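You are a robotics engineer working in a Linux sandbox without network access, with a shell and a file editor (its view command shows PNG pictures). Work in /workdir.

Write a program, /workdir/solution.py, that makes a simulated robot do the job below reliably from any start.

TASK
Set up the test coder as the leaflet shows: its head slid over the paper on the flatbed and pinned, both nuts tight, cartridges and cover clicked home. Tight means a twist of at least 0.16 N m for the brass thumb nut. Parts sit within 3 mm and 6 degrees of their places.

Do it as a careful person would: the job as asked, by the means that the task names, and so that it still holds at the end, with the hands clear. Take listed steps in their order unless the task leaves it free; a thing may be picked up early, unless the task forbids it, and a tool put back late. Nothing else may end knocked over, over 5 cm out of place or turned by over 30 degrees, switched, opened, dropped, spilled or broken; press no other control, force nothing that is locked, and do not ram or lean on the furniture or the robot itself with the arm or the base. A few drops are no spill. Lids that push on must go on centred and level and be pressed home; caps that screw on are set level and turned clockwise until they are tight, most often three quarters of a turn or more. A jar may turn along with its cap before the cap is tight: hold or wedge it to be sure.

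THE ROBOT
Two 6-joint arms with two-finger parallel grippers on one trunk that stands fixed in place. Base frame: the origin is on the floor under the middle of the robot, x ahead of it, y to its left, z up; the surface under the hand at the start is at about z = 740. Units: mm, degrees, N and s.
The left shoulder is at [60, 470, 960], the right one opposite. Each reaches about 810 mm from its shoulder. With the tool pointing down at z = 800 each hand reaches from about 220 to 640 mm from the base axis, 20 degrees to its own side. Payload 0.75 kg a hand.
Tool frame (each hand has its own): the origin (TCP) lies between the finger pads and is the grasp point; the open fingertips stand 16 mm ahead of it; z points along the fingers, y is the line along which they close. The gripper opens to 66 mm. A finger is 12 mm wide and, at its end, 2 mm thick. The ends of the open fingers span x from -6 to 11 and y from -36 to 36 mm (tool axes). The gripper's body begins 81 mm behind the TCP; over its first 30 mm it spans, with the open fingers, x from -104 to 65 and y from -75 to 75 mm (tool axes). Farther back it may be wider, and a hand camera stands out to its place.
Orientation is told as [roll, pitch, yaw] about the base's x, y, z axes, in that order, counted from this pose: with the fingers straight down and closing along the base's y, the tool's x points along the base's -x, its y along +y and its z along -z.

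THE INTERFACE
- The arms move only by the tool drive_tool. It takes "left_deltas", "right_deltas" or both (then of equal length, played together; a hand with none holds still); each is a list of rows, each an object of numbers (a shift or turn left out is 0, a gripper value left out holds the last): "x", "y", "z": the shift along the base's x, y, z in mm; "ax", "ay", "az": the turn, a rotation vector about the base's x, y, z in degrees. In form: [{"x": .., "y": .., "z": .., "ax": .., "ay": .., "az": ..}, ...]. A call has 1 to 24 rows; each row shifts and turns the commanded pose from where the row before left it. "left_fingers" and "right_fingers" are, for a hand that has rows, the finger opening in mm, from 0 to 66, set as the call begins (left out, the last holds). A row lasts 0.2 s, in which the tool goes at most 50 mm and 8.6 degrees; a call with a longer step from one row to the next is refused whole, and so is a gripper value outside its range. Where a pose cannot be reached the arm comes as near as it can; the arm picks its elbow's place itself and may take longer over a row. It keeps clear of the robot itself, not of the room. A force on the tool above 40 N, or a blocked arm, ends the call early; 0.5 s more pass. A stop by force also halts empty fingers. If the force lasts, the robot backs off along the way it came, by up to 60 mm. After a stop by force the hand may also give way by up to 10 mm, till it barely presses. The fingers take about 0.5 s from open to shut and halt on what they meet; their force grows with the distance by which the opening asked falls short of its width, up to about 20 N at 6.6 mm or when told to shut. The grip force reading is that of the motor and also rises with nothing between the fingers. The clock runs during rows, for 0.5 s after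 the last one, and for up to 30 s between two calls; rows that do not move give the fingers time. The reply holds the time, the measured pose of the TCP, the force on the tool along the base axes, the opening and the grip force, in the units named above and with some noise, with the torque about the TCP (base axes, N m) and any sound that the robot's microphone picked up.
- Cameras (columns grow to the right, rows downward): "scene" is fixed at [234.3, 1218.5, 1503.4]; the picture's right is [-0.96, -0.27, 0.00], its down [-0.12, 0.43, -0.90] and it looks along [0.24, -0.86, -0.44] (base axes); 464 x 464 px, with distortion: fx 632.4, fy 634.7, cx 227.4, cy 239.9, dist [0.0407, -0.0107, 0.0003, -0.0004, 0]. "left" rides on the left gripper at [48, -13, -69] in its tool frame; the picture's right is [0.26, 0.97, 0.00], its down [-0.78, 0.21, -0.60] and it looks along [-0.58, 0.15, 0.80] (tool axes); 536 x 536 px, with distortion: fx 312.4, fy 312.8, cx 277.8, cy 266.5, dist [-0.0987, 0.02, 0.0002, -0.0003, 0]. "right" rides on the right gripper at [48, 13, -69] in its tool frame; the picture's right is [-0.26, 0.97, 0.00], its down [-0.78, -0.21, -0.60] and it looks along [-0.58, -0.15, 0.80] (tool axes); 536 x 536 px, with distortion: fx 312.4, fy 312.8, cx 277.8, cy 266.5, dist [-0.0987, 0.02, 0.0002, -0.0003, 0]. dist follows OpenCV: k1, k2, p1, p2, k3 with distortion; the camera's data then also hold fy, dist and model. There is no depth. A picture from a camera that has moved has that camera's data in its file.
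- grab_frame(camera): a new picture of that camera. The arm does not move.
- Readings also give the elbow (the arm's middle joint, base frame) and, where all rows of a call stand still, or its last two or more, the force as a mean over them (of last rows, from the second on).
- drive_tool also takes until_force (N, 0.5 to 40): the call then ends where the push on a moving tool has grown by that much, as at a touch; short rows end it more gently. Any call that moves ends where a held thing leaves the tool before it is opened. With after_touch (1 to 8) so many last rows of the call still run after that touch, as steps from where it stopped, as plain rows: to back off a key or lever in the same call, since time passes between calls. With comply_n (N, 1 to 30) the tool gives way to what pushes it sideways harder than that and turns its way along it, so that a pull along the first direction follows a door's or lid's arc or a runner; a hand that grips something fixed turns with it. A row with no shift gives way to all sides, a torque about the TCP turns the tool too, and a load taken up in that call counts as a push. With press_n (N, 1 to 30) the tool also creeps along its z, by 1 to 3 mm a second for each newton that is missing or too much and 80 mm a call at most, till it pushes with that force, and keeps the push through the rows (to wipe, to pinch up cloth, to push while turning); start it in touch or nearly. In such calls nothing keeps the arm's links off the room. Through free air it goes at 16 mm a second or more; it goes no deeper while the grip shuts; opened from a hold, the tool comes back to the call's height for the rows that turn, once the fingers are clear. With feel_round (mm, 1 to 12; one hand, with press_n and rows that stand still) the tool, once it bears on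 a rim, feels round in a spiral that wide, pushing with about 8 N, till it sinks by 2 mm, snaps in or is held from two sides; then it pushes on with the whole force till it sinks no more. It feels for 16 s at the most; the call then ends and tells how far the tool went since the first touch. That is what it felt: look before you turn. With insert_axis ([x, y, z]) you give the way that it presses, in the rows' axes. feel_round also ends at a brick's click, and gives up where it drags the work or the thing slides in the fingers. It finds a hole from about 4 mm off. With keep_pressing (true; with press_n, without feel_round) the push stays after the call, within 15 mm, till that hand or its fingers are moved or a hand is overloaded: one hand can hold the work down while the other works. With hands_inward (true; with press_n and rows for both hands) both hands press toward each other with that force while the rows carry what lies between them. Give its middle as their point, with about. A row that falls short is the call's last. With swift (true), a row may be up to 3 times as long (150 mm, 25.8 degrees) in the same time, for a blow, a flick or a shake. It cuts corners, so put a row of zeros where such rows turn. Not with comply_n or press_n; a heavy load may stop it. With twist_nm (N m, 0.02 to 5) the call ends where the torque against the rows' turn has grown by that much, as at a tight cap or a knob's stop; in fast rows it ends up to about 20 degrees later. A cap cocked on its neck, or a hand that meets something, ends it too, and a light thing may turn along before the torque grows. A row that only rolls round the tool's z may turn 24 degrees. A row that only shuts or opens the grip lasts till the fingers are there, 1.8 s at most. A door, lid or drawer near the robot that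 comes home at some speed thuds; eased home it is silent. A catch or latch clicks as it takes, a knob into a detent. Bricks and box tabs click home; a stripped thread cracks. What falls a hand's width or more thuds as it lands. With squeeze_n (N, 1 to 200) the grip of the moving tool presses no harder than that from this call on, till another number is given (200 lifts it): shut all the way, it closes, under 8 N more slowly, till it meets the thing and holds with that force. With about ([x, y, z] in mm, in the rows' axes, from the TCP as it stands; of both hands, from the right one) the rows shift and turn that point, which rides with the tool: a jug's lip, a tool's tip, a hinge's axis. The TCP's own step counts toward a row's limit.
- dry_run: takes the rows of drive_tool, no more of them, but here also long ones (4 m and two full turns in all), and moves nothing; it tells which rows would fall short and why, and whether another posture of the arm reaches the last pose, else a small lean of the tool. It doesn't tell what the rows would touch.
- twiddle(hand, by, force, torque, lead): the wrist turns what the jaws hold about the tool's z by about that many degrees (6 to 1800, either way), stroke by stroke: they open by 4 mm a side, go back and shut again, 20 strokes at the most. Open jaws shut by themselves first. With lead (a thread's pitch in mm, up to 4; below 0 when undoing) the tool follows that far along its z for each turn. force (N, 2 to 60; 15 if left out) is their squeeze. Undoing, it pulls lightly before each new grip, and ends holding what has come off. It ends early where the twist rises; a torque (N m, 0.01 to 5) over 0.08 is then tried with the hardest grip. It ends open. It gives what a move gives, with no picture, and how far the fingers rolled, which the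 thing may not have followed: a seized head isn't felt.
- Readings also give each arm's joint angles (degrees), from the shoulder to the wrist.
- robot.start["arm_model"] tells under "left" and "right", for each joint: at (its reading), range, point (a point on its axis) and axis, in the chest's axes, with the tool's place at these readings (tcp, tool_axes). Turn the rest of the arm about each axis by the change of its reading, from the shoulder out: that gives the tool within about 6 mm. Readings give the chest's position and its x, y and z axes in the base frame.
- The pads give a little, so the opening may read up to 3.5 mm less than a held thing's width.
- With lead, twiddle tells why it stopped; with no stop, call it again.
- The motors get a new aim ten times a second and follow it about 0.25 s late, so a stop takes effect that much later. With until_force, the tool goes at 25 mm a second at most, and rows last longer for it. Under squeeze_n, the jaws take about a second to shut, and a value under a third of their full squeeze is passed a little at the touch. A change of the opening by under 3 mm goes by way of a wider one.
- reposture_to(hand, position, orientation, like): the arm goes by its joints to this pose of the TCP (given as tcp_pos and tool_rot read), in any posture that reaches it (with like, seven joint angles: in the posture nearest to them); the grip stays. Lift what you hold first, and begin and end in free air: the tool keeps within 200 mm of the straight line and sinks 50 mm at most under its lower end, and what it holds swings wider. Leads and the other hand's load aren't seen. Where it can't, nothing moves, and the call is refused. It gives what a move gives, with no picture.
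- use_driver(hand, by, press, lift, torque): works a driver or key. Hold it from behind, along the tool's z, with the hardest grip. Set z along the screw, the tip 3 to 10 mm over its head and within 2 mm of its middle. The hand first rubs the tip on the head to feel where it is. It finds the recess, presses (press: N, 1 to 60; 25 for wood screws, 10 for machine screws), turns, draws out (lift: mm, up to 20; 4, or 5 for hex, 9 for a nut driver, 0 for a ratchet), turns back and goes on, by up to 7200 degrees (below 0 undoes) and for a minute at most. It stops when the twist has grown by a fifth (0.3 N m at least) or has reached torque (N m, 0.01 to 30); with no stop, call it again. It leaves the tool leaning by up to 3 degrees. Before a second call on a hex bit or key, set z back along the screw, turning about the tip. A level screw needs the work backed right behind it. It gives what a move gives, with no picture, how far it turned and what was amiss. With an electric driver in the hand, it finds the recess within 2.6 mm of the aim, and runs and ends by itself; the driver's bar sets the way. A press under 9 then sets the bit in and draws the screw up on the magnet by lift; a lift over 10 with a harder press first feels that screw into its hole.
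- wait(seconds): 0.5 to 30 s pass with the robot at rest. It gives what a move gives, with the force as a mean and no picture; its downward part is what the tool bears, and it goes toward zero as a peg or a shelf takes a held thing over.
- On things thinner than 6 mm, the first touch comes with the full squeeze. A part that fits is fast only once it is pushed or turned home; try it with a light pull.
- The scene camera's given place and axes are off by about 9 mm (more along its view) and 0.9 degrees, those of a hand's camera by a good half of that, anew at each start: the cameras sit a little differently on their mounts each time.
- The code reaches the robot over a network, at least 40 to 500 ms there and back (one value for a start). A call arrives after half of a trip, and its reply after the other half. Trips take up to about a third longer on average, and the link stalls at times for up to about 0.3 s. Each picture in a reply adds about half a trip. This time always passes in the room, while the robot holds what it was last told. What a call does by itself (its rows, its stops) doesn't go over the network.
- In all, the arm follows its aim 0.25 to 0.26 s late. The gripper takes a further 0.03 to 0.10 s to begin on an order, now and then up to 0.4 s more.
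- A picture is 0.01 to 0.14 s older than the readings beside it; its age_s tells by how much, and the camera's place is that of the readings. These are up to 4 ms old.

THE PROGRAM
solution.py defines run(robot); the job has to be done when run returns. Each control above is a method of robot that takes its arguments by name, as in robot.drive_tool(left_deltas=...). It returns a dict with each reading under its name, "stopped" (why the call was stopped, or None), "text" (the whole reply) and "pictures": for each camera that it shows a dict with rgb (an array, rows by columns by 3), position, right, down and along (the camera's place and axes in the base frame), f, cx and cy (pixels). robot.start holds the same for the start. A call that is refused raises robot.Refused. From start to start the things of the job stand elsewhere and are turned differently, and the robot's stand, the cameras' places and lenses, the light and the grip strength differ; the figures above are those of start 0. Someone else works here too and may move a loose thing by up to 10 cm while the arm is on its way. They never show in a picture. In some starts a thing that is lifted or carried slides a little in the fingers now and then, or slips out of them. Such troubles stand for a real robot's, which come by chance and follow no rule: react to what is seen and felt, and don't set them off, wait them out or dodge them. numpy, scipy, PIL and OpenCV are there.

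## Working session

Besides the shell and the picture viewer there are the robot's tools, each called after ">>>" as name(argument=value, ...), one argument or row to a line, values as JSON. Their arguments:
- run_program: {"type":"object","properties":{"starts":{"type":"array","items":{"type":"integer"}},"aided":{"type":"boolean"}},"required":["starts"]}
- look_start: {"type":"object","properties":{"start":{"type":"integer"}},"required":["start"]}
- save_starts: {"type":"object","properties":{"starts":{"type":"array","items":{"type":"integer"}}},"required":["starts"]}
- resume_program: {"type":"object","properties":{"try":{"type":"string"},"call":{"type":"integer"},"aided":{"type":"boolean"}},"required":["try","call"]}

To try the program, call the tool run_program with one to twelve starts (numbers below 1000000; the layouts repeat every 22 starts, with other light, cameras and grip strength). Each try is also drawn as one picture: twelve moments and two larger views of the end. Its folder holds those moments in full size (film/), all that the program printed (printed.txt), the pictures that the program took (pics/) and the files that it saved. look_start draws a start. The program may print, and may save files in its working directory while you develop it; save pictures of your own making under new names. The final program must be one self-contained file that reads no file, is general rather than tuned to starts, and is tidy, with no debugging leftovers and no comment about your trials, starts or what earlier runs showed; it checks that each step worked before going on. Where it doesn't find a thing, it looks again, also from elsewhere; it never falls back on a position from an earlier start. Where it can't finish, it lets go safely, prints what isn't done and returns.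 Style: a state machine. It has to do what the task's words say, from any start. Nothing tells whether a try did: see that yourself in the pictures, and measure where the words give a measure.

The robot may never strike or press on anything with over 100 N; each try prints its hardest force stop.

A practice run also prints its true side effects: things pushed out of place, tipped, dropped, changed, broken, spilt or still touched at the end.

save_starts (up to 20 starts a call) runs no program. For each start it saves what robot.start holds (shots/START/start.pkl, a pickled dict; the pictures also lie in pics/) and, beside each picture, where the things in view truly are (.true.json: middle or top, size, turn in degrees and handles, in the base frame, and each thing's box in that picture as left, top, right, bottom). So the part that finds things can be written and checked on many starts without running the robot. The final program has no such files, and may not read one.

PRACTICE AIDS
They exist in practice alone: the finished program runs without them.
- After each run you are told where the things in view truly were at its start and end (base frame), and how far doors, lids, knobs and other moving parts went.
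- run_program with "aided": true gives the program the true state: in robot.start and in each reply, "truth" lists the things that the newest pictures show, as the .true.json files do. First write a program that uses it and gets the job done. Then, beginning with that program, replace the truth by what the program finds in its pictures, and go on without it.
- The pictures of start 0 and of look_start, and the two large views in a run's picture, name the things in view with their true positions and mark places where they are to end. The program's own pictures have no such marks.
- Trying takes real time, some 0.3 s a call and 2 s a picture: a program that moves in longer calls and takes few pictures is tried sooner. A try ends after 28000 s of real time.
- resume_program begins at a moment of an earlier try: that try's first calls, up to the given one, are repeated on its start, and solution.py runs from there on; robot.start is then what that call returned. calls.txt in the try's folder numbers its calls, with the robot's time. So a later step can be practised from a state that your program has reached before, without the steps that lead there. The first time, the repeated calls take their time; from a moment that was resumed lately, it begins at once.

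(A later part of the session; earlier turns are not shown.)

```bash
cd /workdir && grep -v STATE runs/013_start9/say.txt | sed -n '14,400p' | cut -c1-260 | head -230
```

```text
[30] table [-161.7  373.3 -556.4  648.6] leaflet [311. 273.   0.   0.   0.  -3.] [('roller', array([  61.5, -250.2,   20. ])), ('paper guide', array([ -77.7, -309.7,    8.4])), ('paper guide', array([-115.1, -184.5,    8.4])), ('photo eye', array([ 168.5, -323
[30] FETCH paper guide left cost 4.2 3.3 direct width 56 lean 8 [-115.1 -184.5    8.4]
[33]    orient 0.84 97 [-0.3 -0.2 -0.3  0.   0.  -0. ]
[33]    sees paper guide 0.88 0.90 155 [-0.6  0.3 -0.   0.  -0.   0.1]
[34]   pick miss1 [ 2.1 -1.1 -0. ]
[35]   pick miss2 [ 0.1  0.1 -0.6]
[36]   pick miss3 [1.3 1.2 1. ]
[37]   shut 55.4 of 56
[39]    held 0.84 129 [-0.6  0.3  0.9  0.1 -0.4 -0.2] foot [-0.6  0.2  0.9]
[39]    orient 0.82 70 [ 0.   0.1  0.1  0.  -0.  -0. ]
[39] FIT paper guide cost 0.8 lean 7 q [ 48.5  33.9  96.4  -5.8  53.2 145.1]
[42]    held 0.88 130 [ 0.4 -0.2 -0.3 -0.3 -1.2  0. ] foot [ 0.1 -0.1 -0.3]
[42]    orient 0.94 307 [ 0.2 -0.  -0.3  0.  -0.   0. ]
[43]   over8 [ 0.7 -0.4  0.6]
[44]   over4 [ 0.2 -0.3  0.7]
[45]    held 0.89 129 [ 0.1 -0.2 -0.1 -0.2 -0.1 -0.1] foot [ 0.1 -0.1 -0.1]
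[45]    orient 0.94 302 [-0.  -0.  -0.1  0.   0.  -0. ]
[46]   over2 [ 0.2 -0.7  1.1]
[47]   in-5 [ 0.4 -1.1  3.9] [-1.3  1.8 13.6]
[48]    held 0.88 130 [ 0.  -0.1 -0.  -0.1 -0.  -0.1] foot [ 0. -0. -0.]
[48]    orient 0.95 292 [-0.2  0.   0.2  0.1  0.   0. ]
[48]   seen [ 0.8 -1.1  4.1]
[50]   over8 [-1.6  0.8 -2.3]
[51]   over4 [-0.2  0.3  1. ]
[52]    held 0.88 130 [ 0.  -0.  -0.  -0.1 -0.  -0.1] foot [-0. -0. -0.]
[52]    orient 0.95 300 [ 0.3  0.  -0.2 -0.1 -0.   0. ]
[53]   over2 [-0.2 -1.4  1. ]
[54]   in-5 [ 0.6 -1.9  4. ] [-0.3 -0.5 14.1]
[55]    held 0.88 130 [ 0.  -0.  -0.  -0.1 -0.  -0. ] foot [ 0.  0. -0.]
[55]    orient 0.94 297 [-0.2 -0.1  0.   0.1  0.  -0. ]
[55]   seen [ 0.5 -2.1  4.2]
[57]   over8 [ 1.3 -0.4 -1.4]
[58]   over4 [-0.2  0.   0.3]
[59]    held 0.89 130 [-0.  0.  0. -0. -0. -0.] foot [-0.  0.  0.]
[59]    orient 0.94 302 [ 0.1  0.1  0.  -0.   0.  -0. ]
[60]   over2 [-0.9  0.6  0.3]
[61]   in-5 [-1.3  1.5 -0.1] [-0.9  1.2  2.9]
[62]    held 0.89 130 [ 0. -0. -0. -0.  0. -0.] foot [ 0. -0. -0.]
[62]    orient 0.95 278 [-0.  -0.2 -0.   0.   0.   0. ]
[62]   seen [-0.9  1.3 -0.2]
[63]   down [-0.5  0.1 -0.5] [-1.3  1.3  5.6] None
[64]   press 5 reads [-1.2  2.9  9.3]  ['chest axes', 'truth', 'pictures']
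[64]   pressed [-0.4  0.1 -0.7] None
[66]    held 0.78 130 [ 0.1 -0.  -0.1  0.   0.3  0. ] foot [ 0.1 -0.1 -0.1]
[66]    orient 0.95 236 [-0.2  0.1 -0.2 -0.   0.   0. ]
[66]   rests [ 0.1  0.2 -0.5]
[69]    orient 0.92 350 [ 0.1 -0.2  0.1 -0.   0.  -0. ]
[69]    sees paper guide 0.41 0.85 147 [ 0.2 -0.4 -0.1  0.1 -0.  -0.5]
[69] FETCH paper guide right cost 2.1 1.1 direct width 22 lean 8 [ -77.7 -309.7    8.4]
[72]    orient 0.95 108 [-0.3 -0.1 -0.2 -0.   0.  -0. ]
[72]    sees paper guide 0.84 0.85 133 [ 0.5 -0.2 -0.2 -0.1  0.   0. ]
[73]   pick miss1 [-0.7  0.5 -1.1]
[74]   pick miss2 [1.5 1.2 1. ]
[75]   pick miss3 [1.4 0.9 0.9]
[76]   shut 20.9 of 22
[78]    held 0.60 110 [ 0.  -0.2 -0.3  0.4  0.6 -0.3] foot [ 0.1 -0.2 -0.3]
[78]    orient 0.94 73 [ 0.   0.   0.1 -0.  -0.   0. ]
[78] FIT paper guide cost 0.8 lean 7 q [  61.3   59.8   45.7   -5.4   72.1 -115.2]
[81]    held 0.69 110 [ 0.2  0.1 -0.4  0.1  0.1  0.3] foot [ 0.2  0.1 -0.4]
[81]    orient 0.97 259 [ 0.8 -0.  -0.4 -0.  -0.  -0. ]
[82]   over8 [-0.9  0.6 -0.9]
[83]   over4 [0.5 1.3 3.2]
[84]    held 0.70 110 [ 0.2  0.2 -0.2  0.3  0.2  0.2] foot [ 0.2  0.1 -0.2]
[84]    orient 0.98 254 [ 0.  -0.1  0.2  0.   0.   0. ]
[85]   over2 [-0.4  0.  -1.4]
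[86]   in-5 [ 0.3 -0.5  1. ] [-1.7 -3.2  2.7]
[87]    held 0.69 110 [ 0.1  0.1 -0.4  0.5 -0.   0.1] foot [ 0.1  0.  -0.4]
[87]    orient 0.95 240 [ 0.1 -0.  -0.3  0.   0.  -0. ]
[87]   seen [ 0.9 -0.3  1.1]
[88]   down [ 0.3 -0.   0.4] [ -6.3 -11.3   3.6] None
[89]   press 5 reads [4.5 8.4 9.5]  ['chest axes', 'truth', 'pictures']
[89]   pressed [0.4 0.1 0.1] None
[91]    held 0.66 110 [-0.1 -0.1  0.3 -0.4 -0.1  0.1] foot [-0.1 -0.1  0.3]
[91]    orient 0.96 220 [-0.   0.   0.1  0.  -0.   0. ]
[91]   rests [0.7 0.5 0. ]
[94]    orient 0.97 330 [ 0.2  0.1  0.2 -0.  -0.  -0. ]
[94]    sees paper guide 0.37 0.75 128 [ 0.5  0.3 -0.1  0.  -0.  -0.2]
[94] FETCH thumb nut right cost 3.7 0.4 staged width 26 lean 0 [ -79.1 -264.5    8.8]
[97]    orient 0.90 103 [-0.1  0.  -0.1  0.   0.  -0. ]
[97]    sees thumb nut 0.71 0.73 109 [ 0.1 -0.3  0.1 -0.  -0.   0.5]
[98]   pick miss1 [-0.1 -0.6 -1.6]
[99]   pick miss2 [-0.8 -0.4  1.1]
[100]   pick miss3 [-1.2 -1.5 -0.8]
[101]   shut 24.8 of 26
[103]    held 0.84 78 [ 0.8  0.2  0.1  0.2 -1.  -0.1] foot [0.6 0.1 0.1]
[103]    orient failed 0.78 46
[103] REST cost 1.0 [-17.2 -99.9  22.9   0.    0.  120. ] lean 1
[106]    held 0.84 77 [ 0.1 -0.  -0.5 -0.2  3.   0. ] foot [ 0.7  0.  -0.4]
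[106]    orient 0.90 328 [-0.  -0.1 -0.1 -0.   0.   0. ]
[108]   set down [0.4 0.7 1.6]
[110] FETCH thumb nut left cost 0.6 0.3 direct width 26 lean 0 [-16.8 -99.2  31.5]
[113]    orient 0.88 272 [ 0.  -0.3  0.  -0.   0.  -0. ]
[113]    sees thumb nut 0.59 0.73 108 [ 0.   1.7  0.   0.  -0.  -0.6]
[114]   pick miss1 [ 1.9 -2.8  4.5]
[115]   pick miss2 [ 0.9  0.2 -0.4]
[116]   pick miss3 [-2.4  0.6 -1.4]
[117]   shut 24.3 of 26
[119]    held 0.82 75 [ 0.2 -0.2 -0.2 -0.1  1.3  0.1] foot [ 0.4 -0.2 -0.2]
[119]    orient 0.90 233 [-0.1 -0.  -0.1 -0.   0.  -0. ]
[119] FIT thumb nut cost 0.4 lean 1 q [  47.5   28.1  103.3    0.9   47.6 -129.7]
[121]    held 0.80 75 [ 0.1 -0.1 -0.1  0.   0.9  0. ] foot [ 0.2 -0.1 -0. ]
[121]    orient 0.92 230 [-0.1 -0.1  0.  -0.   0.   0. ]
[122]   over8 [-1.5  2.9 -2. ]
[123]   over4 [-0.5  1.3  0.3]
[124]    held 0.81 76 [ 0.  0. -0.  0.  0. -0.] foot [ 0.  0. -0.]
[124]    orient 0.92 215 [ 0.1  0.  -0.1  0.  -0.   0. ]
[125]   over2 [ 0.   0.  -0.2]
[126]   in-5 [0.  0.2 3.7] [-7.6  7.7 10.1]
[127]    held 0.78 75 [ 0.4  0.1  1.1  0.1 -0.8 -0. ] foot [0.3 0.1 1.1]
[127]    orient 0.91 211 [ 0.  -0.1  0.  -0.  -0.   0. ]
[127]   seen [0.4 0.2 2.7]
[128]   twiddle [ -1.2  -3.7 -15.1] None ['time_s: 336.2', 'fingers rolled: 202.0', 'strokes: 4']
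[129]   twiddle [  1.1   0.6 -21.2] None ['time_s: 401.0', 'fingers rolled: 3.0', 'strokes: 3']
[130]   twiddle [  9.1   0.8 -15.7] the grip shut on nothing ['time_s: 461.6', 'fingers rolled: 17.0', 'strokes: 1', 'stopped: the grip shut on nothing']
[133]    orient 0.90 261 [ 0.   0.1 -0.   0.   0.  -0. ]
[133]    sees thumb nut 0.25 0.51 77 [-4.2 -0.4  0.  -0.  -0.  -0.4]
[133] FETCH thumb nut right cost 1.0 0.4 direct width 26 lean 0 [  -5.7 -168.7    8.7]
[137]    orient 0.87 210 [-0.1  0.   0.1 -0.   0.  -0.1]
[137]    sees thumb nut 0.79 0.81 110 [-0.2  0.3  0.1  0.  -0.  -1.2]
[138]   pick miss1 [ 5.3 -0.8  1.9]
[139]   pick miss2 [ 3.1 -2.4  0.7]
[140]   pick miss3 [ 0.4 -2.2 -0.9]
[141]   shut 24.4 of 26
[143]    held 0.84 76 [ 0.6  0.2 -0.4 -0.2  1.9 -0.1] foot [ 1.   0.2 -0.3]
[143]    orient 0.88 123 [-0.1 -0.1 -0.1 -0.  -0.   0. ]
[143] FIT thumb nut cost 0.5 lean 2 q [60.9 58.8 44.  -0.7 76.9 62.6]
[145]    held 0.84 76 [ 0.3  0.1 -0.4 -0.1  0.7 -0. ] foot [ 0.4  0.1 -0.4]
[145]    orient 0.91 370 [-0.3  0.1  0.1 -0.  -0.   0. ]
[146]   over8 [ 0.7 -0.7 -2.4]
[147]   over4 [-0.2 -0.1  2.6]
[148]    held 0.85 75 [ 0.3  0.1 -0.2 -0.   0.2 -0. ] foot [ 0.3  0.1 -0.2]
[148]    orient 0.92 335 [-0.1  0.  -0.1 -0.   0.   0. ]
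[149]   over2 [-2.6  0.1 -2.5]
[150]   in-5 [-1.8  0.6  4. ] [-0.5  0.6 11.3]
[151]    held 0.85 75 [-1.  -0.   1.1  0.  -0.3  0. ] foot [-1.  -0.   1.1]
[151]    orient 0.94 306 [-0.3 -0.3  0.1 -0.  -0.   0. ]
[151]   seen [-0.6  0.6  3.1]
[152]   twiddle [-2.  -3.8 19.5] the force on the tool changed by as much as was asked; the commanded pose is now the measured one ['time_s: 570.4', 'stopped: the force on the tool changed by as much as was asked; the commanded pose is now the measured one', '
[155]    orient 0.94 319 [ 0.3  0.3 -0.2  0.1  0.1 -0. ]
[155]    sees thumb nut 0.36 0.74 78 [-1.1 -1.9  0.  -0.   0.  -0.2]
[155] FETCH roller right cost 1.4 0.4 direct width 22 lean 15 [  61.5 -250.2   20. ]
[157]    orient 0.79 136 [ 0.3 -0.4 -0.4 -0.  -0.  -0. ]
[157]    sees roller 0.75 0.78 157 [ 0.9 -0.6 -0.1 -0.  -0.  -0. ]
[158]   pick miss1 [ 1.7  2.8 -2. ]
[159]   pick miss2 [ 0.9  1.1 -0.3]
[160]   pick miss3 [-0.  -0.9  0.7]
[161]   shut 20.7 of 22
[163]    held 0.71 119 [-0.1 -0.3  0.8 -0.1  2.8  0.6] foot [ 0.4 -0.3  0.9]
[163]    orient 0.80 105 [-0.3 -0.1  0.2 -0.   0.  -0. ]
[163] FIT roller cost 0.6 lean 12 q [ 64.5  59.3  47.    7.1  63.2 152.9]
[165]    held 0.76 123 [-1.3 -0.2  0.4  0.   0.9  0.3] foot [-1.1 -0.2  0.4]
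[165]    orient 0.96 201 [-0.2  0.3  0.1  0.   0.   0. ]
[166]   over8 [ 0.6 -1.1 -3.6]
[167]   over4 [ 1.1 -1.1 -1.9]
[168]    held 0.79 124 [ 0.4 -0.   0.1  0.1 -0.4 -0.1] foot [ 0.3 -0.   0.1]
[168]    orient 0.94 209 [ 0.1  0.2  0.   0.  -0.   0. ]
[169]   over2 [ 0.4 -0.3 -5.1]
[170]   in-5 [ 0.4  0.2 -0.7] [ 7.4 14.  -3.3]
[171]    held 0.71 120 [ 0.2  0.1 -0.4  0.1 -0.4 -0. ] foot [ 0.1  0.1 -0.4]
[171]    orient 0.94 214 [-0.  -0.3 -0.2 -0.1  0.1  0. ]
[171]   seen [ 0.9  0.1 -0.4]
[172]   down [-0.7 -0.6 -2.9] [ 1.7  2.2 11.3] None
[173]   press 5 reads [-0.6 -3.4 12.4]  ['chest axes', 'truth', 'pictures']
[173]   pressed [-0.5 -0.  -2.8] None
[175]    held 0.78 117 [-0.   0.3 -1.1  0.1  0.6 -0.4] foot [ 0.1  0.3 -1.1]
[175]    orient 0.90 214 [ 0.  -0.   0.1  0.   0.  -0. ]
[175]   rests [-0.   0.1 -1.4]
[178]    orient 0.94 298 [ 0.1  0.1 -0.   0.  -0.1 -0. ]
[178]    sees roller 0.39 0.79 121 [ 0.3  2.1 -0.1 -0.  -0.   0.2]
[178] SLIDE left cost 0.4 to 0.0 width 29 lean 0
[181]    orient 0.83 273 [-0.1  0.1 -0.2 -0.   0.   0. ]
[181]    head 0.82 204 [ -0.  145.3   0.    0.   -0.    0. ]
[184]   shut 28.8 of 29 [-0.4  0.1 -1.2]
[185]   slid 5.72 lead 5.7 [-5.2  6.4  3.4] None None
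[186]   slid -0.85 lead 4.9 [-9.2  9.1  1.1] None None
[187]   slid 0.41 lead 4.5 [ 12.  -10.8  -4. ] None None
[190]    orient 0.88 253 [ 0.2 -0.1 -0.1  0.  -0.   0. ]
[190]    head 0.78 179 [ 0.2  0.3  0.   0.   0.  -0. ]
[190] FETCH lock pin right cost 7.1 3.3 direct width 20 lean 37 [ -82.7 -403.9   10. ]
[193]    orient failed 0.96 17
[193]    sees lock pin 0.85 0.90 59 [ 0.3 -3.   0.   0.   0.  -3.4]
[194]   pick miss1 [1.5 5.  1.2]
[195]   pick miss2 [-2.5 -3.5 -1.8]
[196]   pick miss3 [1.3 1.2 0.3]
[197]   shut 18.6 of 20
[199]    held 0.71 31 [ 0.4 -0.  -0.6  0.1 -0.4  0.1] foot [ 0.2 -0.1 -0.8]
[199]    orient failed 0.99 12
[199] FIT lock pin cost 4.3 lean 53 q [  57.1   57.5   47.   -41.3   33.7 -124.2]
[203]    held 0.91 30 [ 0.5  0.  -0.6  0.3  1.6  0.3] foot [ 1.1 -0.2  0.2]
[203]    orient 0.87 362 [-0.   0.2  0.2  0.  -0.  -0. ]
[204]   over8 [-2.6 -2.2 -5.7]
[205]   over4 [-1.4 -4.5 -0.4]
[206]    held 0.91 29 [ 0.2  0.  -0.2  0.2  0.4  0.2] foot [ 0.3 -0.1 -0. ]
[206]    orient 0.86 312 [-0.1 -0.1 -0.1 -0.   0.   0. ]
[207]   over2 [-0.9  0.8  3.5]
[208]   in-5 [-0.7 -0.4 -3.8] [ -6.9 -11.1   1.8]
[209]    held 0.91 29 [ 0.  -0.  -0.   0.1  0.2  0.2] foot [ 0.1 -0.2  0.1]
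[209]    orient 0.88 315 [0.  0.2 0.  0.  0.  0.1]
[209]   seen [ 0.   0.3 -3.5]
[210]   down [-0.1 -0.1 -1.1] [0.3 1.9 3.4] None
[211]   press 8 reads [-4.6 -7.8  9.4]  ['chest axes', 'truth', 'pictures']
[211]   pressed [ 0.1  0.3 -1.3] None
[213]   press 20 reads [ 3.1  6.  18.4]  ['chest axes', 'truth', 'pictures']
[213]   pressed [ 0.7  1.  -1.4] None
[215]    held 0.91 29 [ 0.   0.  -0.1 -0.  -0.1 -0. ] foot [ 0.   0.1 -0.1]
[215]    orient 0.87 295 [ 0.1 -0.2 -0.1  0.1  0.1  0. ]
[215]   rests [ 1.1  1.1 -0.9]
[218]    orient 0.88 437 [-0.1  0.   0.2 -0.1 -0.2 -0.1]
[218]    sees lock pin 0.42 0.89 44 [-0.1 -0.6 -0.1  0.  -0.   0.1]
[218] FETCH black cartridge left cost 0.7 0.0 direct width 20 lean 0 [-60.9 284.7  30. ]
[222]    orient failed 0.69 25
[222]    sees black cartridge 0.83 0.87 99 [-0.1  0.1 -0.1 -0.   0.2  0.4]
[223]   pick miss1 [ 1.2  1.3 -0.2]
[224]   pick miss2 [-1.7 -0.3  0.9]
[225]   pick miss3 [ 0.7 -0.1 -0.1]
[226]   shut 19.2 of 20
[228]    held 0.94 81 [ 0.1 -0.   0.5 -0.1  0.2  0.4] foot [0.3 0.  0.5]
[228]    orient failed 0.95 30
[228] FIT black cartridge cost 0.6 lean 0 q [43.1 38.7 76.6 -0.3 62.5 46.8]
[230]    held 0.88 74 [ 0.1  0.2  0.1 -0.6  0.1 -0. ] foot [0.2 0.7 0.1]
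[230]    orient 0.87 495 [ 0.   0.1 -0.1 -0.   0.  -0. ]
[231]   over8 [ 1.3 -0.2  1. ]
[232]   over4 [ 1.7 -2.9  3.1]
[233]    held 0.85 75 [-0.7  0.2  0.4 -0.1  0.9 -0.1] foot [0.1 0.3 0.4]
[233]    orient 0.82 487 [-0.  -0.  -0.1 -0.   0.   0. ]
[234]   over2 [-1.2  1.7 -4.3]
[235]   in-5 [ 0.7  1.1 -0.4] [ 2.2 -1.6  1.4]
[236]    held 0.86 75 [ 0.2 -0.  -0.2  0.1  0.6 -0.4] foot [ 0.7 -0.2 -0.2]
[236]    orient 0.82 464 [ 0.2  0.1  0.5 -0.1 -0.  -0.1]
[236]   seen [ 0.3  1.  -0.4]
```

View /workdir/runs/013_start9/film.png

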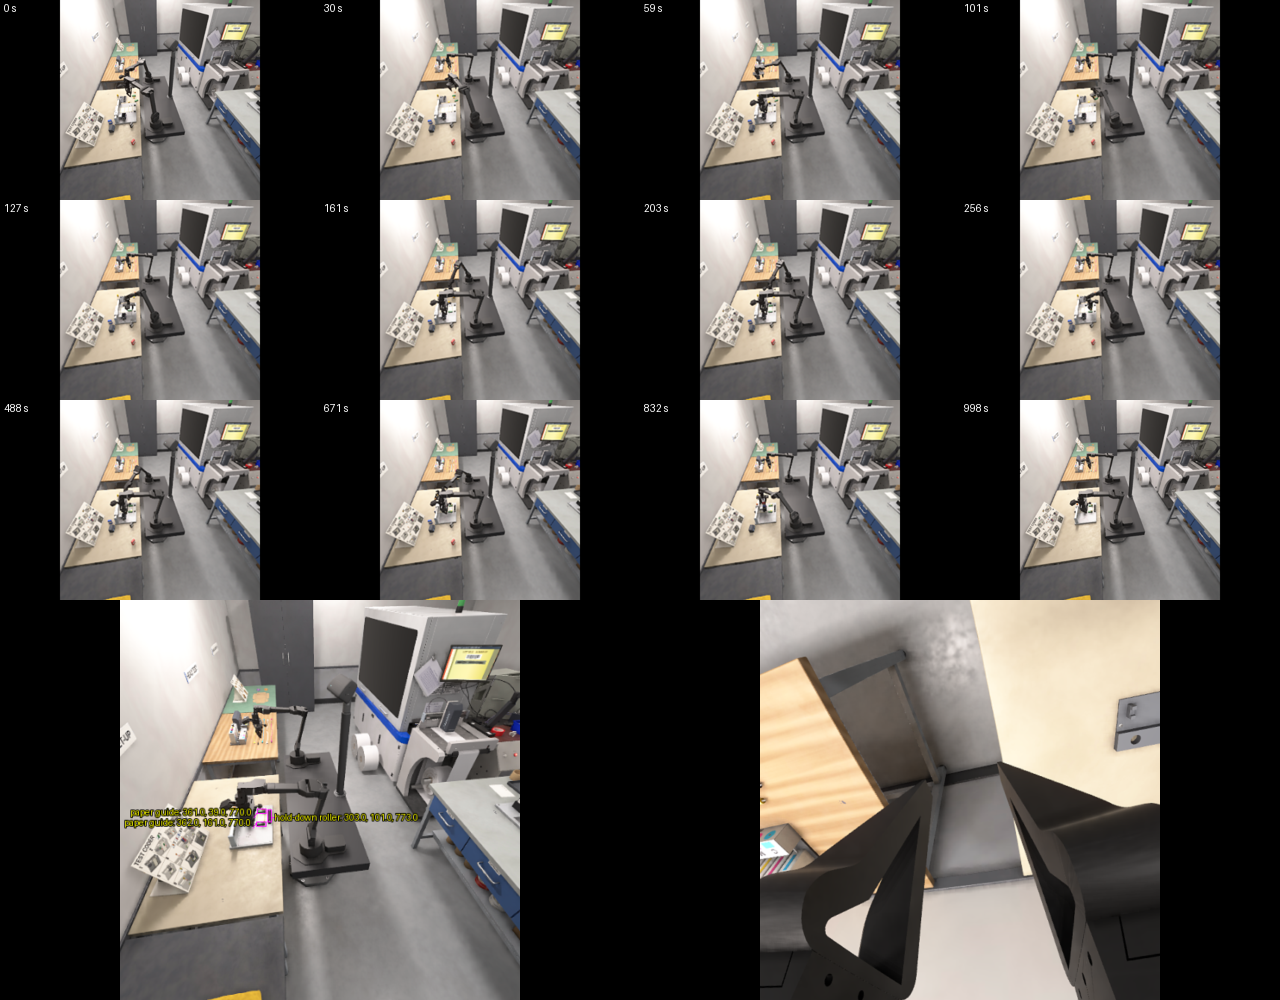

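```bash
cd /workdir && grep -v -E 'STATE|orient|pick miss|over[0-9]' runs/013_start9/say.txt | sed -n '/^\[236\]/,$p' | cut -c1-200 | head -120; grep -h -E 'twiddle|REPLY|TROUBLE|felt|CRASH' runs/013_start{1,8,12}/say.txt | cut -c1-330
```

```text
[236]    held 0.86 75 [ 0.2 -0.  -0.2  0.1  0.6 -0.4] foot [ 0.7 -0.2 -0.2]
[236]   seen [ 0.3  1.  -0.4]
[237]   down [ 0.5 -0.3  3. ] [ 0.   1.3 10.3] None
[238]     REPLY ['heard: snap']
[238]   press 8 reads [ 2.8 -2.   9.8]  ['heard', 'truth', 'pictures']
[238]   pressed [0.4 0.2 0.6] None
[240]   press 20 reads [ 0.8 -0.1 18.9]  ['chest axes', 'truth', 'pictures']
[240]   pressed [ 1.5  0.3 -0.1] None
[242]    held 0.73 72 [-0.3  0.3  0.2 -1.  -3.8  0.6] foot [-3.4  1.1  0.2]
[242]   rests [ 4.6  1.5 -0.1]
[245]    sees black cartridge 0.43 0.91 53 [ 0.5  0.5 -0.  -0.   0.  -0.4]
[245] FETCH blue cartridge left cost 0.8 0.1 direct width 40 lean 0 [198.4 197.3  30. ]
[247]    sees blue cartridge 0.81 0.82 143 [-0.7 -0.1 -0.1 -0.2 -0.1  0.1]
[251]   shut 39.0 of 40
[253]    held 0.87 138 [-0.6  0.1 -1.   0.4 -0.8  0.2] foot [-1.2 -0.3 -1. ]
[253] FIT blue cartridge cost 1.5 lean 1 q [ 45.7  42.4  70.1  -1.1  65.8 -40.4]
[255]    held 0.83 137 [ 0.   0.1 -0.  -0.1 -0.1  0.2] foot [-0.   0.1 -0. ]
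[258]    held 0.66 138 [-0.1  0.1  0.1  0.2  0.   0.1] foot [-0.  -0.1  0.1]
[260]   in-5 [-0.  -1.1  2.4] [ 1.3 -2.3  1.5]
[261]    held 0.58 141 [ 0.1  0.  -0.1 -0.2  0.7 -0.4] foot [ 0.6  0.2 -0.1]
[261]   seen [-0.1 -0.1  1. ]
[262]     REPLY ['heard: snap']
[262]   down [ 0.5 -0.9  0.9] [ 1.7 -1.7 13.6] None
[263]   press 8 reads [-3.7  3.5 11.2]  ['chest axes', 'truth', 'pictures']
[263]   pressed [ 0.4 -0.6  0.8] None
[265]   press 20 reads [ 0.4 -0.4 22.1]  ['chest axes', 'truth', 'pictures']
[265]   pressed [ 0.6 -0.6  0.4] None
[267]    held 0.20 139 [-0.4 -0.   0.1  0.1  1.3 -0.2] foot [ 0.6 -0.1  0.1]
[267]   rests [ 0.4 -0.6  0.7]
[270]    sees blue cartridge 0.32 0.67 60 [-0.1 -1.2  0.   0.  -0.   1.2]
[270] FETCH red cartridge left cost 0.7 0.0 direct width 40 lean 0 [-86.4 510.6  30.1]
[272]    sees red cartridge 0.82 0.85 147 [ 0.3 -0.6 -0.2 -0.1 -0.2 -0.8]
[276]   shut 39.0 of 40
[278]    held 0.85 142 [-0.1  0.   0.3  0.5 -0.7 -0.3] foot [-0.7 -0.4  0.3]
[278] FIT red cartridge cost 0.6 lean 1 q [ 47.6  46.   62.8  -1.1  69.4 -39.1]
[281]    held 0.88 142 [0.  0.  0.  0.1 0.  0.1] foot [ 0. -0.  0.]
[284]    held 0.66 142 [-0.1  0.1  0.1  0.1 -0.2  0.1] foot [-0.3 -0.   0.1]
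[286]   in-5 [1.1 0.7 3.9] [ 4.3 -4.  12.9]
[287]    held 0.67 131 [ 0.4  0.1 -1.3 -0.1 -7.6 -0.4] foot [-5.8  0.2 -1.7]
[287]   seen [ 1.3 -4.8  5.6]
[291]    held 0.68 138 [ 0.2  0.   0.4 -0.1  4.2 -0.2] foot [3.5 0.1 0.7]
[293]   in-5 [1.  0.6 4.4] [ 8.  -9.5  1.6]
[294]    held 0.69 132 [-0.  -0.  -0.4 -0.  -3.6 -0.1] foot [-2.9  0.  -0.7]
[294]   seen [ 1.2 -2.3  4.9]
[298]    held 0.71 137 [ 0.1 -0.1  0.3 -0.2  2.8 -0.1] foot [2.3 0.1 0.5]
[300]   in-5 [ 0.4 -0.2  4.1] [ 2.5 -4.4 15. ]
[301]    held 0.70 133 [-0.1  0.  -0.1 -0.  -1.9 -0. ] foot [-1.6  0.1 -0.3]
[301]   seen [ 0.6 -1.8  4.4]
[304]     REPLY ['the left tool went since the first touch: [1.5, -0.7, -1.8]']
[304]   felt [-0.2 -1.6 34.4] time_s: 855.4
left_tcp_pos: [431.3, 64.3, 861.6]
left_tool_r 6.1, 0.0, 100.1, 0.3, 95.4, -0.1]
right_elbow: [32.1, -471.0, 1264.6]
left joints allow a turn about the tool's z of: [130.0, -210.0]
the left tool went since the first touch: [1.5, -0.7, -1.8]
chest position: [-0.2, -0.1, 960.0]
chest axes: [[1.0, 0.0, 0.0002], [0.0, 1.0, 0.0], [-0.0002, 0.0, 1.0]] None
[305]   down [  0.8 -23.1  12.6] [  3.6 -12.5  25.1] None
[306]   press 8 reads [-4.2  1.7 17.6]  ['chest axes', 'truth', 'pictures']
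[306]   pressed [  1.4 -27.2   4. ] None
[308]   press 20 reads [-0.6 -3.2 16. ]  ['chest axes', 'truth', 'pictures']
[308]   pressed [ -0.1 -27.2 -17.9] None
[309]     REPLY ['stops so far: 1, the hardest at 40 N', 'stopped in row 2 (left hand): the force on the tool passed its limit at 40 N (the readings are from after the stop); the commanded pose is now
[310]    held 0.24 136 [ 1.4  0.1  0.1  0.  -0.4 -0.6] foot [1.  0.1 0.1]
[310]   rests [  0.  -23.8 -23.4]
[311]     REPLY ['stops so far: 1, the hardest at 40 N']
[312]     REPLY ['stops so far: 1, the hardest at 40 N']
[313]    sees red cartridge 0.02 0.05 64 [ 0.  -0.2  0.   0.  -0.  -0.1]
[313] FETCH cover left cost 0.4 0.1 direct width 49 lean 7 [163.8 296.9  25.2]
[314]     REPLY ['stops so far: 1, the hardest at 40 N']
[315]    sees cover 0.94 0.96 197 [ 0.2 -0.2 -0.5  0.3  0.1 -0. ]
[316]     REPLY ['stops so far: 1, the hardest at 40 N']
[317]     REPLY ['stops so far: 1, the hardest at 40 N']
[318]     REPLY ['stops so far: 1, the hardest at 40 N']
[319]     REPLY ['stops so far: 1, the hardest at 40 N']
[319]   shut 48.1 of 49
[320]     REPLY ['stops so far: 1, the hardest at 40 N']
[321]    held 0.91 175 [-0.4  0.  -0.4  0.5 -0.  -0.2] foot [-0.4 -0.2 -0.4]
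[321] FIT cover cost 0.2 lean 7 q [ 43.3  37.2  77.2   5.7  58.3 -46.1]
[322]     REPLY ['stops so far: 1, the hardest at 40 N']
[323]    held 0.88 174 [-0.   0.   0.   0.1 -0.  -0. ] foot [-0.  0.  0.]
[324]     REPLY ['stops so far: 1, the hardest at 40 N']
[325]     REPLY ['stops so far: 1, the hardest at 40 N']
[326]    held 0.90 174 [ 0.  -0.  -0.1 -0.   0.1  0. ] foot [ 0.1  0.  -0.1]
[327]     REPLY ['stops so far: 1, the hardest at 40 N']
[328]     REPLY ['stops so far: 1, the hardest at 40 N']
[328]   in-5 [-0.6  0.4 -1.2] [-4.6  4.9 -0.4]
[329]    held 0.90 174 [-0.  0. -0.  0. -0. -0.] foot [-0.  0. -0.]
[329]   seen [-0.8  1.9 -2.2]
[330]     REPLY ['heard: snap', 'stops so far: 1, the hardest at 40 N']
[330]   down [-0.  -0.8 -0. ] [ 1.2 -0.6  9.4] None
[331]     REPLY ['stops so far: 1, the hardest at 40 N']
[331]   press 8 reads [ 2.8 -2.  13.1]  ['stops so far', 'truth', 'pictures']
[331]   pressed [-0.  -0.9 -0.1] None
[332]     REPLY ['stops so far: 1, the hardest at 40 N']
[333]     REPLY ['stops so far: 1, the hardest at 40 N']
[333]   press 20 reads [ 1.8 -2.8 21.8]  ['stops so far', 'truth', 'pictures']
[333]   pressed [ 0.  -1.  -0.3] None
[334]     REPLY ['stops so far: 1, the hardest at 40 N']
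[335]    held 0.85 175 [-0.1  0.   0.   0.1  0.6 -0.2] foot [ 0.2 -0.  -0. ]
[335]   rests [ 0.2 -0.4 -0.1]
[336]     REPLY ['stops so far: 1, the hardest at 40 N']
[337]     REPLY ['stops so far: 1, the hardest at 40 N']
[338]    sees cover 0.43 0.87 169 [ 0.2 -0.5 -0.2  0.2  0.1 -0.1]
[338] FETCH photo eye right cost 3.4 0.0 staged width 24 lean 0 [ 168.5 -323.3   24.6]
[339]     REPLY ['stops so far: 1, the hardest at 40 N']
[340]     REPLY ['stops so far: 1, the hardest at 40 N']
[341]    sees photo eye 0.89 0.92 105 [-0.4 -0.2 -0.  -0.  -0.   0.1]
[342]     REPLY ['stops so far: 1, the hardest at 40 N']
[343]     REPLY ['stops so far: 1, the hardest at 40 N']
[344]     REPLY ['stops so far: 1, the hardest at 40 N']
[345]     REPLY ['stops so far: 1, the hardest at 40 N']
[345]   shut 22.6 of 24
[346]     REPLY ['stops so far: 1, the hardest at 40 N']
[347]    held 0.87 83 [ 0.5  0.2  0.  -0.1  0.3  0. ] foot [0.7 0.3 0. ]
[347] REST cost 0.4 [ -84.6 -167.3    0.    -0.    -0.   -90. ] lean 0
[348]     REPLY ['stops so far: 1, the hardest at 40 N']
[349]    held 0.89 83 [ 0.2  0.1 -0.2  0.  -0.1  0. ] foot [ 0.1  0.1 -0.2]
[350]     REPLY ['stops so far: 1, the hardest at 40 N']
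[351]     REPLY ['stops so far: 1, the hardest at 40 N']
[104]   twiddle [-1.  -0.  -5.1] the grip shut on nothing ['time_s: 273.6', 'fingers rolled: 102.0', 'strokes: 4', 'stopped: the grip shut on nothing']
[141]   twiddle [ 8.6 12.5 -9.5] the twist at the wrist rose to the torque asked for ['time_s: 438.9', 'fingers rolled: 412.0', 'strokes: 6', 'stopped: the twist at the wrist rose to the torque asked for']
[241]     REPLY ['the left tool went since the first touch: [-1.2, 3.7, -19.6]', 'stopped in row 2 (left hand): it sank and bears again, or is held from two sides; the commanded pose is now the measured one']
[241]   felt [-0.1  0.8 14.2] time_s: 643.2
[242]     REPLY ['heard: snap']
[278]     REPLY ['heard: snap']
[318]     REPLY ['heard: snap']
[344]     REPLY ['heard: snap']
[112]   twiddle [0.6 1.8 4.1] None ['time_s: 316.8', 'fingers rolled: 531.0', 'strokes: 5']
[113]   twiddle [-1.1  0.4  7.4] None ['time_s: 430.6', 'fingers rolled: 277.0', 'strokes: 6']
[114]   twiddle [-1.1  1.2 -1.8] None ['time_s: 515.6', 'fingers rolled: 400.0', 'strokes: 5']
[153]   twiddle [ 1.3 -0.7  4.1] None ['time_s: 657.7', 'fingers rolled: 401.0', 'strokes: 8']
[154]   twiddle [-1.3 -7.9  2.7] None ['time_s: 725.9', 'fingers rolled: 540.0', 'strokes: 4']
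[155]   twiddle [ 0.  -3.4  6.7] the arm has no room for the strokes ['time_s: 762.3', 'fingers rolled: 44.0', 'strokes: 3', 'stopped: the arm has no room for the strokes']
[248]     REPLY ['heard: snap']
[275]     REPLY ['heard: snap']
[301]     REPLY ['heard: snap']
[327]     REPLY ['heard: snap']
[114]   twiddle [-2.   1.9  1.9] None ['time_s: 286.5', 'fingers rolled: 164.0', 'strokes: 3']
[115]   twiddle [-2.6 -7.1 -6.9] the grip shut on nothing ['time_s: 348.3', 'fingers rolled: 57.0', 'strokes: 1', 'stopped: the grip shut on nothing']
[136]   twiddle [ 5.9  2.4 -3.5] None ['time_s: 443.8', 'fingers rolled: 494.0', 'strokes: 4']
[137]   twiddle [  6.8  -1.  -13.5] None ['time_s: 517.2', 'fingers rolled: 361.0', 'strokes: 4']
[138]   twiddle [  8.6  -0.3 -17.2] the force on the tool changed by as much as was asked; the commanded pose is now the measured one ['time_s: 557.3', 'stopped: the force on the tool changed by as much as was asked; the commanded pose is now the measured one', 'fingers rolled: 1.0', 'strokes: 1']
[142]     REPLY ['stops so far: 1, the hardest at 43 N', 'stopped in row 3 (right hand): the force on the tool passed its limit at 43 N (the readings are from after the stop); the commanded pose is now the measured one']
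[142] TROUBLE the right hand was stopped on its way
[143]     REPLY ['stops so far: 1, the hardest at 43 N']
[144] TROUBLE the roller is not where it was
[145]     REPLY ['stops so far: 1, the hardest at 43 N']
[147]     REPLY ['stops so far: 1, the hardest at 43 N']
[149]     REPLY ['stops so far: 1, the hardest at 43 N']
[151]     REPLY ['stops so far: 1, the hardest at 43 N']
[153]     REPLY ['stops so far: 1, the hardest at 43 N']
[155]     REPLY ['stops so far: 1, the hardest at 43 N']
[157]     REPLY ['stops so far: 1, the hardest at 43 N']
[158]     REPLY ['stops so far: 1, the hardest at 43 N']
[160]     REPLY ['stops so far: 1, the hardest at 43 N']
[161] TROUBLE no way to take the roller
[162]     REPLY ['stops so far: 1, the hardest at 43 N']
[163]     REPLY ['stops so far: 1, the hardest at 43 N']
[165]     REPLY ['stops so far: 1, the hardest at 43 N']
[166]     REPLY ['stops so far: 1, the hardest at 43 N']
[167]     REPLY ['stops so far: 1, the hardest at 43 N']
[168]     REPLY ['stops so far: 1, the hardest at 43 N']
[169]     REPLY ['stops so far: 1, the hardest at 43 N']
[170]     REPLY ['stops so far: 1, the hardest at 43 N']
[171]     REPLY ['stops so far: 1, the hardest at 43 N']
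[172]     REPLY ['stops so far: 1, the hardest at 43 N']
[174]     REPLY ['stops so far: 1, the hardest at 43 N']
[175]     REPLY ['stops so far: 1, the hardest at 43 N']
[177]     REPLY ['stops so far: 1, the hardest at 43 N']
[178]     REPLY ['stops so far: 1, the hardest at 43 N']
[179]     REPLY ['stops so far: 1, the hardest at 43 N']
[180]     REPLY ['stops so far: 1, the hardest at 43 N']
[181]     REPLY ['stops so far: 1, the hardest at 43 N']
[183]     REPLY ['stops so far: 1, the hardest at 43 N']
[184]     REPLY ['stops so far: 1, the hardest at 43 N']
[186]     REPLY ['stops so far: 1, the hardest at 43 N']
[187]     REPLY ['stops so far: 1, the hardest at 43 N']
[189]     REPLY ['stops so far: 1, the hardest at 43 N']
[190]     REPLY ['stops so far: 1, the hardest at 43 N']
[192]     REPLY ['stops so far: 1, the hardest at 43 N']
[193]     REPLY ['stops so far: 1, the hardest at 43 N']
[194]     REPLY ['stops so far: 1, the hardest at 43 N']
[195]     REPLY ['stops so far: 1, the hardest at 43 N']
[196]     REPLY ['stops so far: 1, the hardest at 43 N']
[198]     REPLY ['stops so far: 1, the hardest at 43 N']
[199]     REPLY ['stops so far: 1, the hardest at 43 N']
[201]     REPLY ['stops so far: 1, the hardest at 43 N']
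[202]     REPLY ['stops so far: 1, the hardest at 43 N']
[204]     REPLY ['stops so far: 1, the hardest at 43 N']
[205]     REPLY ['stops so far: 1, the hardest at 43 N']
[206]     REPLY ['stops so far: 1, the hardest at 43 N']
[207]     REPLY ['stops so far: 1, the hardest at 43 N']
[208]     REPLY ['stops so far: 1, the hardest at 43 N']
[210]     REPLY ['stops so far: 1, the hardest at 43 N']
[211]     REPLY ['stops so far: 1, the hardest at 43 N']
[212]     REPLY ['stops so far: 1, the hardest at 43 N']
[214]     REPLY ['stops so far: 1, the hardest at 43 N']
[215]     REPLY ['stops so far: 1, the hardest at 43 N']
[217]     REPLY ['stops so far: 1, the hardest at 43 N']
[218]     REPLY ['stops so far: 1, the hardest at 43 N']
[220]     REPLY ['stops so far: 1, the hardest at 43 N']
[221]     REPLY ['heard: snap', 'stops so far: 1, the hardest at 43 N']
[222]     REPLY ['stops so far: 1, the hardest at 43 N']
[223]     REPLY ['stops so far: 1, the hardest at 43 N']
[224]     REPLY ['stops so far: 1, the hardest at 43 N']
[226]     REPLY ['stops so far: 1, the hardest at 43 N']
[227]     REPLY ['stops so far: 1, the hardest at 43 N']
[229]     REPLY ['stops so far: 1, the hardest at 43 N']
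[231]     REPLY ['stops so far: 1, the hardest at 43 N']
[232]     REPLY ['stops so far: 1, the hardest at 43 N']
[233]     REPLY ['stops so far: 1, the hardest at 43 N']
[234]     REPLY ['stops so far: 1, the hardest at 43 N']
[235]     REPLY ['stops so far: 1, the hardest at 43 N']
[237]     REPLY ['stops so far: 1, the hardest at 43 N']
[238]     REPLY ['stops so far: 1, the hardest at 43 N']
[240]     REPLY ['stops so far: 1, the hardest at 43 N']
[241]     REPLY ['stops so far: 1, the hardest at 43 N']
[243]     REPLY ['stops so far: 1, the hardest at 43 N']
[244]     REPLY ['stops so far: 1, the hardest at 43 N']
[246]     REPLY ['stops so far: 1, the hardest at 43 N']
[247]     REPLY ['stops so far: 1, the hardest at 43 N']
[248]     REPLY ['stops so far: 1, the hardest at 43 N']
[250]     REPLY ['stops so far: 1, the hardest at 43 N']
[251]     REPLY ['stops so far: 1, the hardest at 43 N']
[253]     REPLY ['heard: snap', 'stops so far: 1, the hardest at 43 N']
[254]     REPLY ['stops so far: 1, the hardest at 43 N']
[255]     REPLY ['stops so far: 1, the hardest at 43 N']
[256]     REPLY ['stops so far: 1, the hardest at 43 N']
[257]     REPLY ['stops so far: 1, the hardest at 43 N']
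[259]     REPLY ['stops so far: 1, the hardest at 43 N']
[260]     REPLY ['stops so far: 1, the hardest at 43 N']
[262]     REPLY ['stops so far: 1, the hardest at 43 N']
[263]     REPLY ['stops so far: 1, the hardest at 43 N']
[264]     REPLY ['stops so far: 1, the hardest at 43 N']
[266]     REPLY ['stops so far: 1, the hardest at 43 N']
[267]     REPLY ['stops so far: 1, the hardest at 43 N']
[268]     REPLY ['stops so far: 1, the hardest at 43 N']
[269]     REPLY ['stops so far: 1, the hardest at 43 N']
[270]     REPLY ['stops so far: 1, the hardest at 43 N']
[272]     REPLY ['stops so far: 1, the hardest at 43 N']
[273]     REPLY ['stops so far: 1, the hardest at 43 N']
[274]     REPLY ['stops so far: 1, the hardest at 43 N']
[276]     REPLY ['stops so far: 1, the hardest at 43 N']
[277]     REPLY ['stops so far: 1, the hardest at 43 N']
[279]     REPLY ['stops so far: 1, the hardest at 43 N']
[280]     REPLY ['stops so far: 1, the hardest at 43 N']
[282]     REPLY ['heard: snap', 'stops so far: 1, the hardest at 43 N']
[283]     REPLY ['stops so far: 1, the hardest at 43 N']
[284]     REPLY ['stops so far: 1, the hardest at 43 N']
[285]     REPLY ['stops so far: 1, the hardest at 43 N']
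[286]     REPLY ['stops so far: 1, the hardest at 43 N']
[288]     REPLY ['stops so far: 1, the hardest at 43 N']
[289]     REPLY ['stops so far: 1, the hardest at 43 N']
[291]     REPLY ['stops so far: 1, the hardest at 43 N']
[292]     REPLY ['stops so far: 1, the hardest at 43 N']
[294]     REPLY ['stops so far: 1, the hardest at 43 N']
[295]     REPLY ['stops so far: 1, the hardest at 43 N']
[296]     REPLY ['stops so far: 1, the hardest at 43 N']
[297]     REPLY ['stops so far: 1, the hardest at 43 N']
[298]     REPLY ['stops so far: 1, the hardest at 43 N']
[300]     REPLY ['stops so far: 1, the hardest at 43 N']
[301]     REPLY ['stops so far: 1, the hardest at 43 N']
[303]     REPLY ['stops so far: 1, the hardest at 43 N']
[304]     REPLY ['stops so far: 1, the hardest at 43 N']
[306]     REPLY ['stops so far: 1, the hardest at 43 N']
[307]     REPLY ['stops so far: 1, the hardest at 43 N']
[309]     REPLY ['heard: snap', 'stops so far: 1, the hardest at 43 N']
[310]     REPLY ['stops so far: 1, the hardest at 43 N']
[311]     REPLY ['stops so far: 1, the hardest at 43 N']
[312]     REPLY ['stops so far: 1, the hardest at 43 N']
[313]     REPLY ['stops so far: 1, the hardest at 43 N']
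[315]     REPLY ['stops so far: 1, the hardest at 43 N']
[316]     REPLY ['stops so far: 1, the hardest at 43 N']
[318]     REPLY ['stops so far: 1, the hardest at 43 N']
[319]     REPLY ['stops so far: 1, the hardest at 43 N']
[321]     REPLY ['stops so far: 1, the hardest at 43 N']
[322]     REPLY ['stops so far: 1, the hardest at 43 N']
[323]     REPLY ['stops so far: 1, the hardest at 43 N']
[324]     REPLY ['stops so far: 1, the hardest at 43 N']
[325]     REPLY ['stops so far: 1, the hardest at 43 N']
[327]     REPLY ['stops so far: 1, the hardest at 43 N']
[328]     REPLY ['stops so far: 1, the hardest at 43 N']
[330]     REPLY ['stops so far: 1, the hardest at 43 N']
[331]     REPLY ['stops so far: 1, the hardest at 43 N']
[332]     REPLY ['stops so far: 1, the hardest at 43 N']
[333]     REPLY ['stops so far: 1, the hardest at 43 N']
[334]     REPLY ['stops so far: 1, the hardest at 43 N']
[335]     REPLY ['stops so far: 1, the hardest at 43 N']
[337]     REPLY ['stops so far: 1, the hardest at 43 N']
[338]     REPLY ['stops so far: 1, the hardest at 43 N']
[339]     REPLY ['stops so far: 1, the hardest at 43 N']
[340]     REPLY ['stops so far: 1, the hardest at 43 N']
[341]     REPLY ['stops so far: 1, the hardest at 43 N']
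[343]     REPLY ['stops so far: 1, the hardest at 43 N']
[345]     REPLY ['stops so far: 1, the hardest at 43 N']
[346]     REPLY ['stops so far: 1, the hardest at 43 N']
[348]     REPLY ['stops so far: 1, the hardest at 43 N']
[349]     REPLY ['stops so far: 1, the hardest at 43 N']
[351]     REPLY ['stops so far: 1, the hardest at 43 N']
[352]     REPLY ['stops so far: 1, the hardest at 43 N']
[353]     REPLY ['stops so far: 1, the hardest at 43 N']
[354]     REPLY ['stops so far: 1, the hardest at 43 N']
[355]     REPLY ['stops so far: 1, the hardest at 43 N']
[357]     REPLY ['stops so far: 1, the hardest at 43 N']
[358]     REPLY ['stops so far: 1, the hardest at 43 N']
[360]     REPLY ['stops so far: 1, the hardest at 43 N']
```

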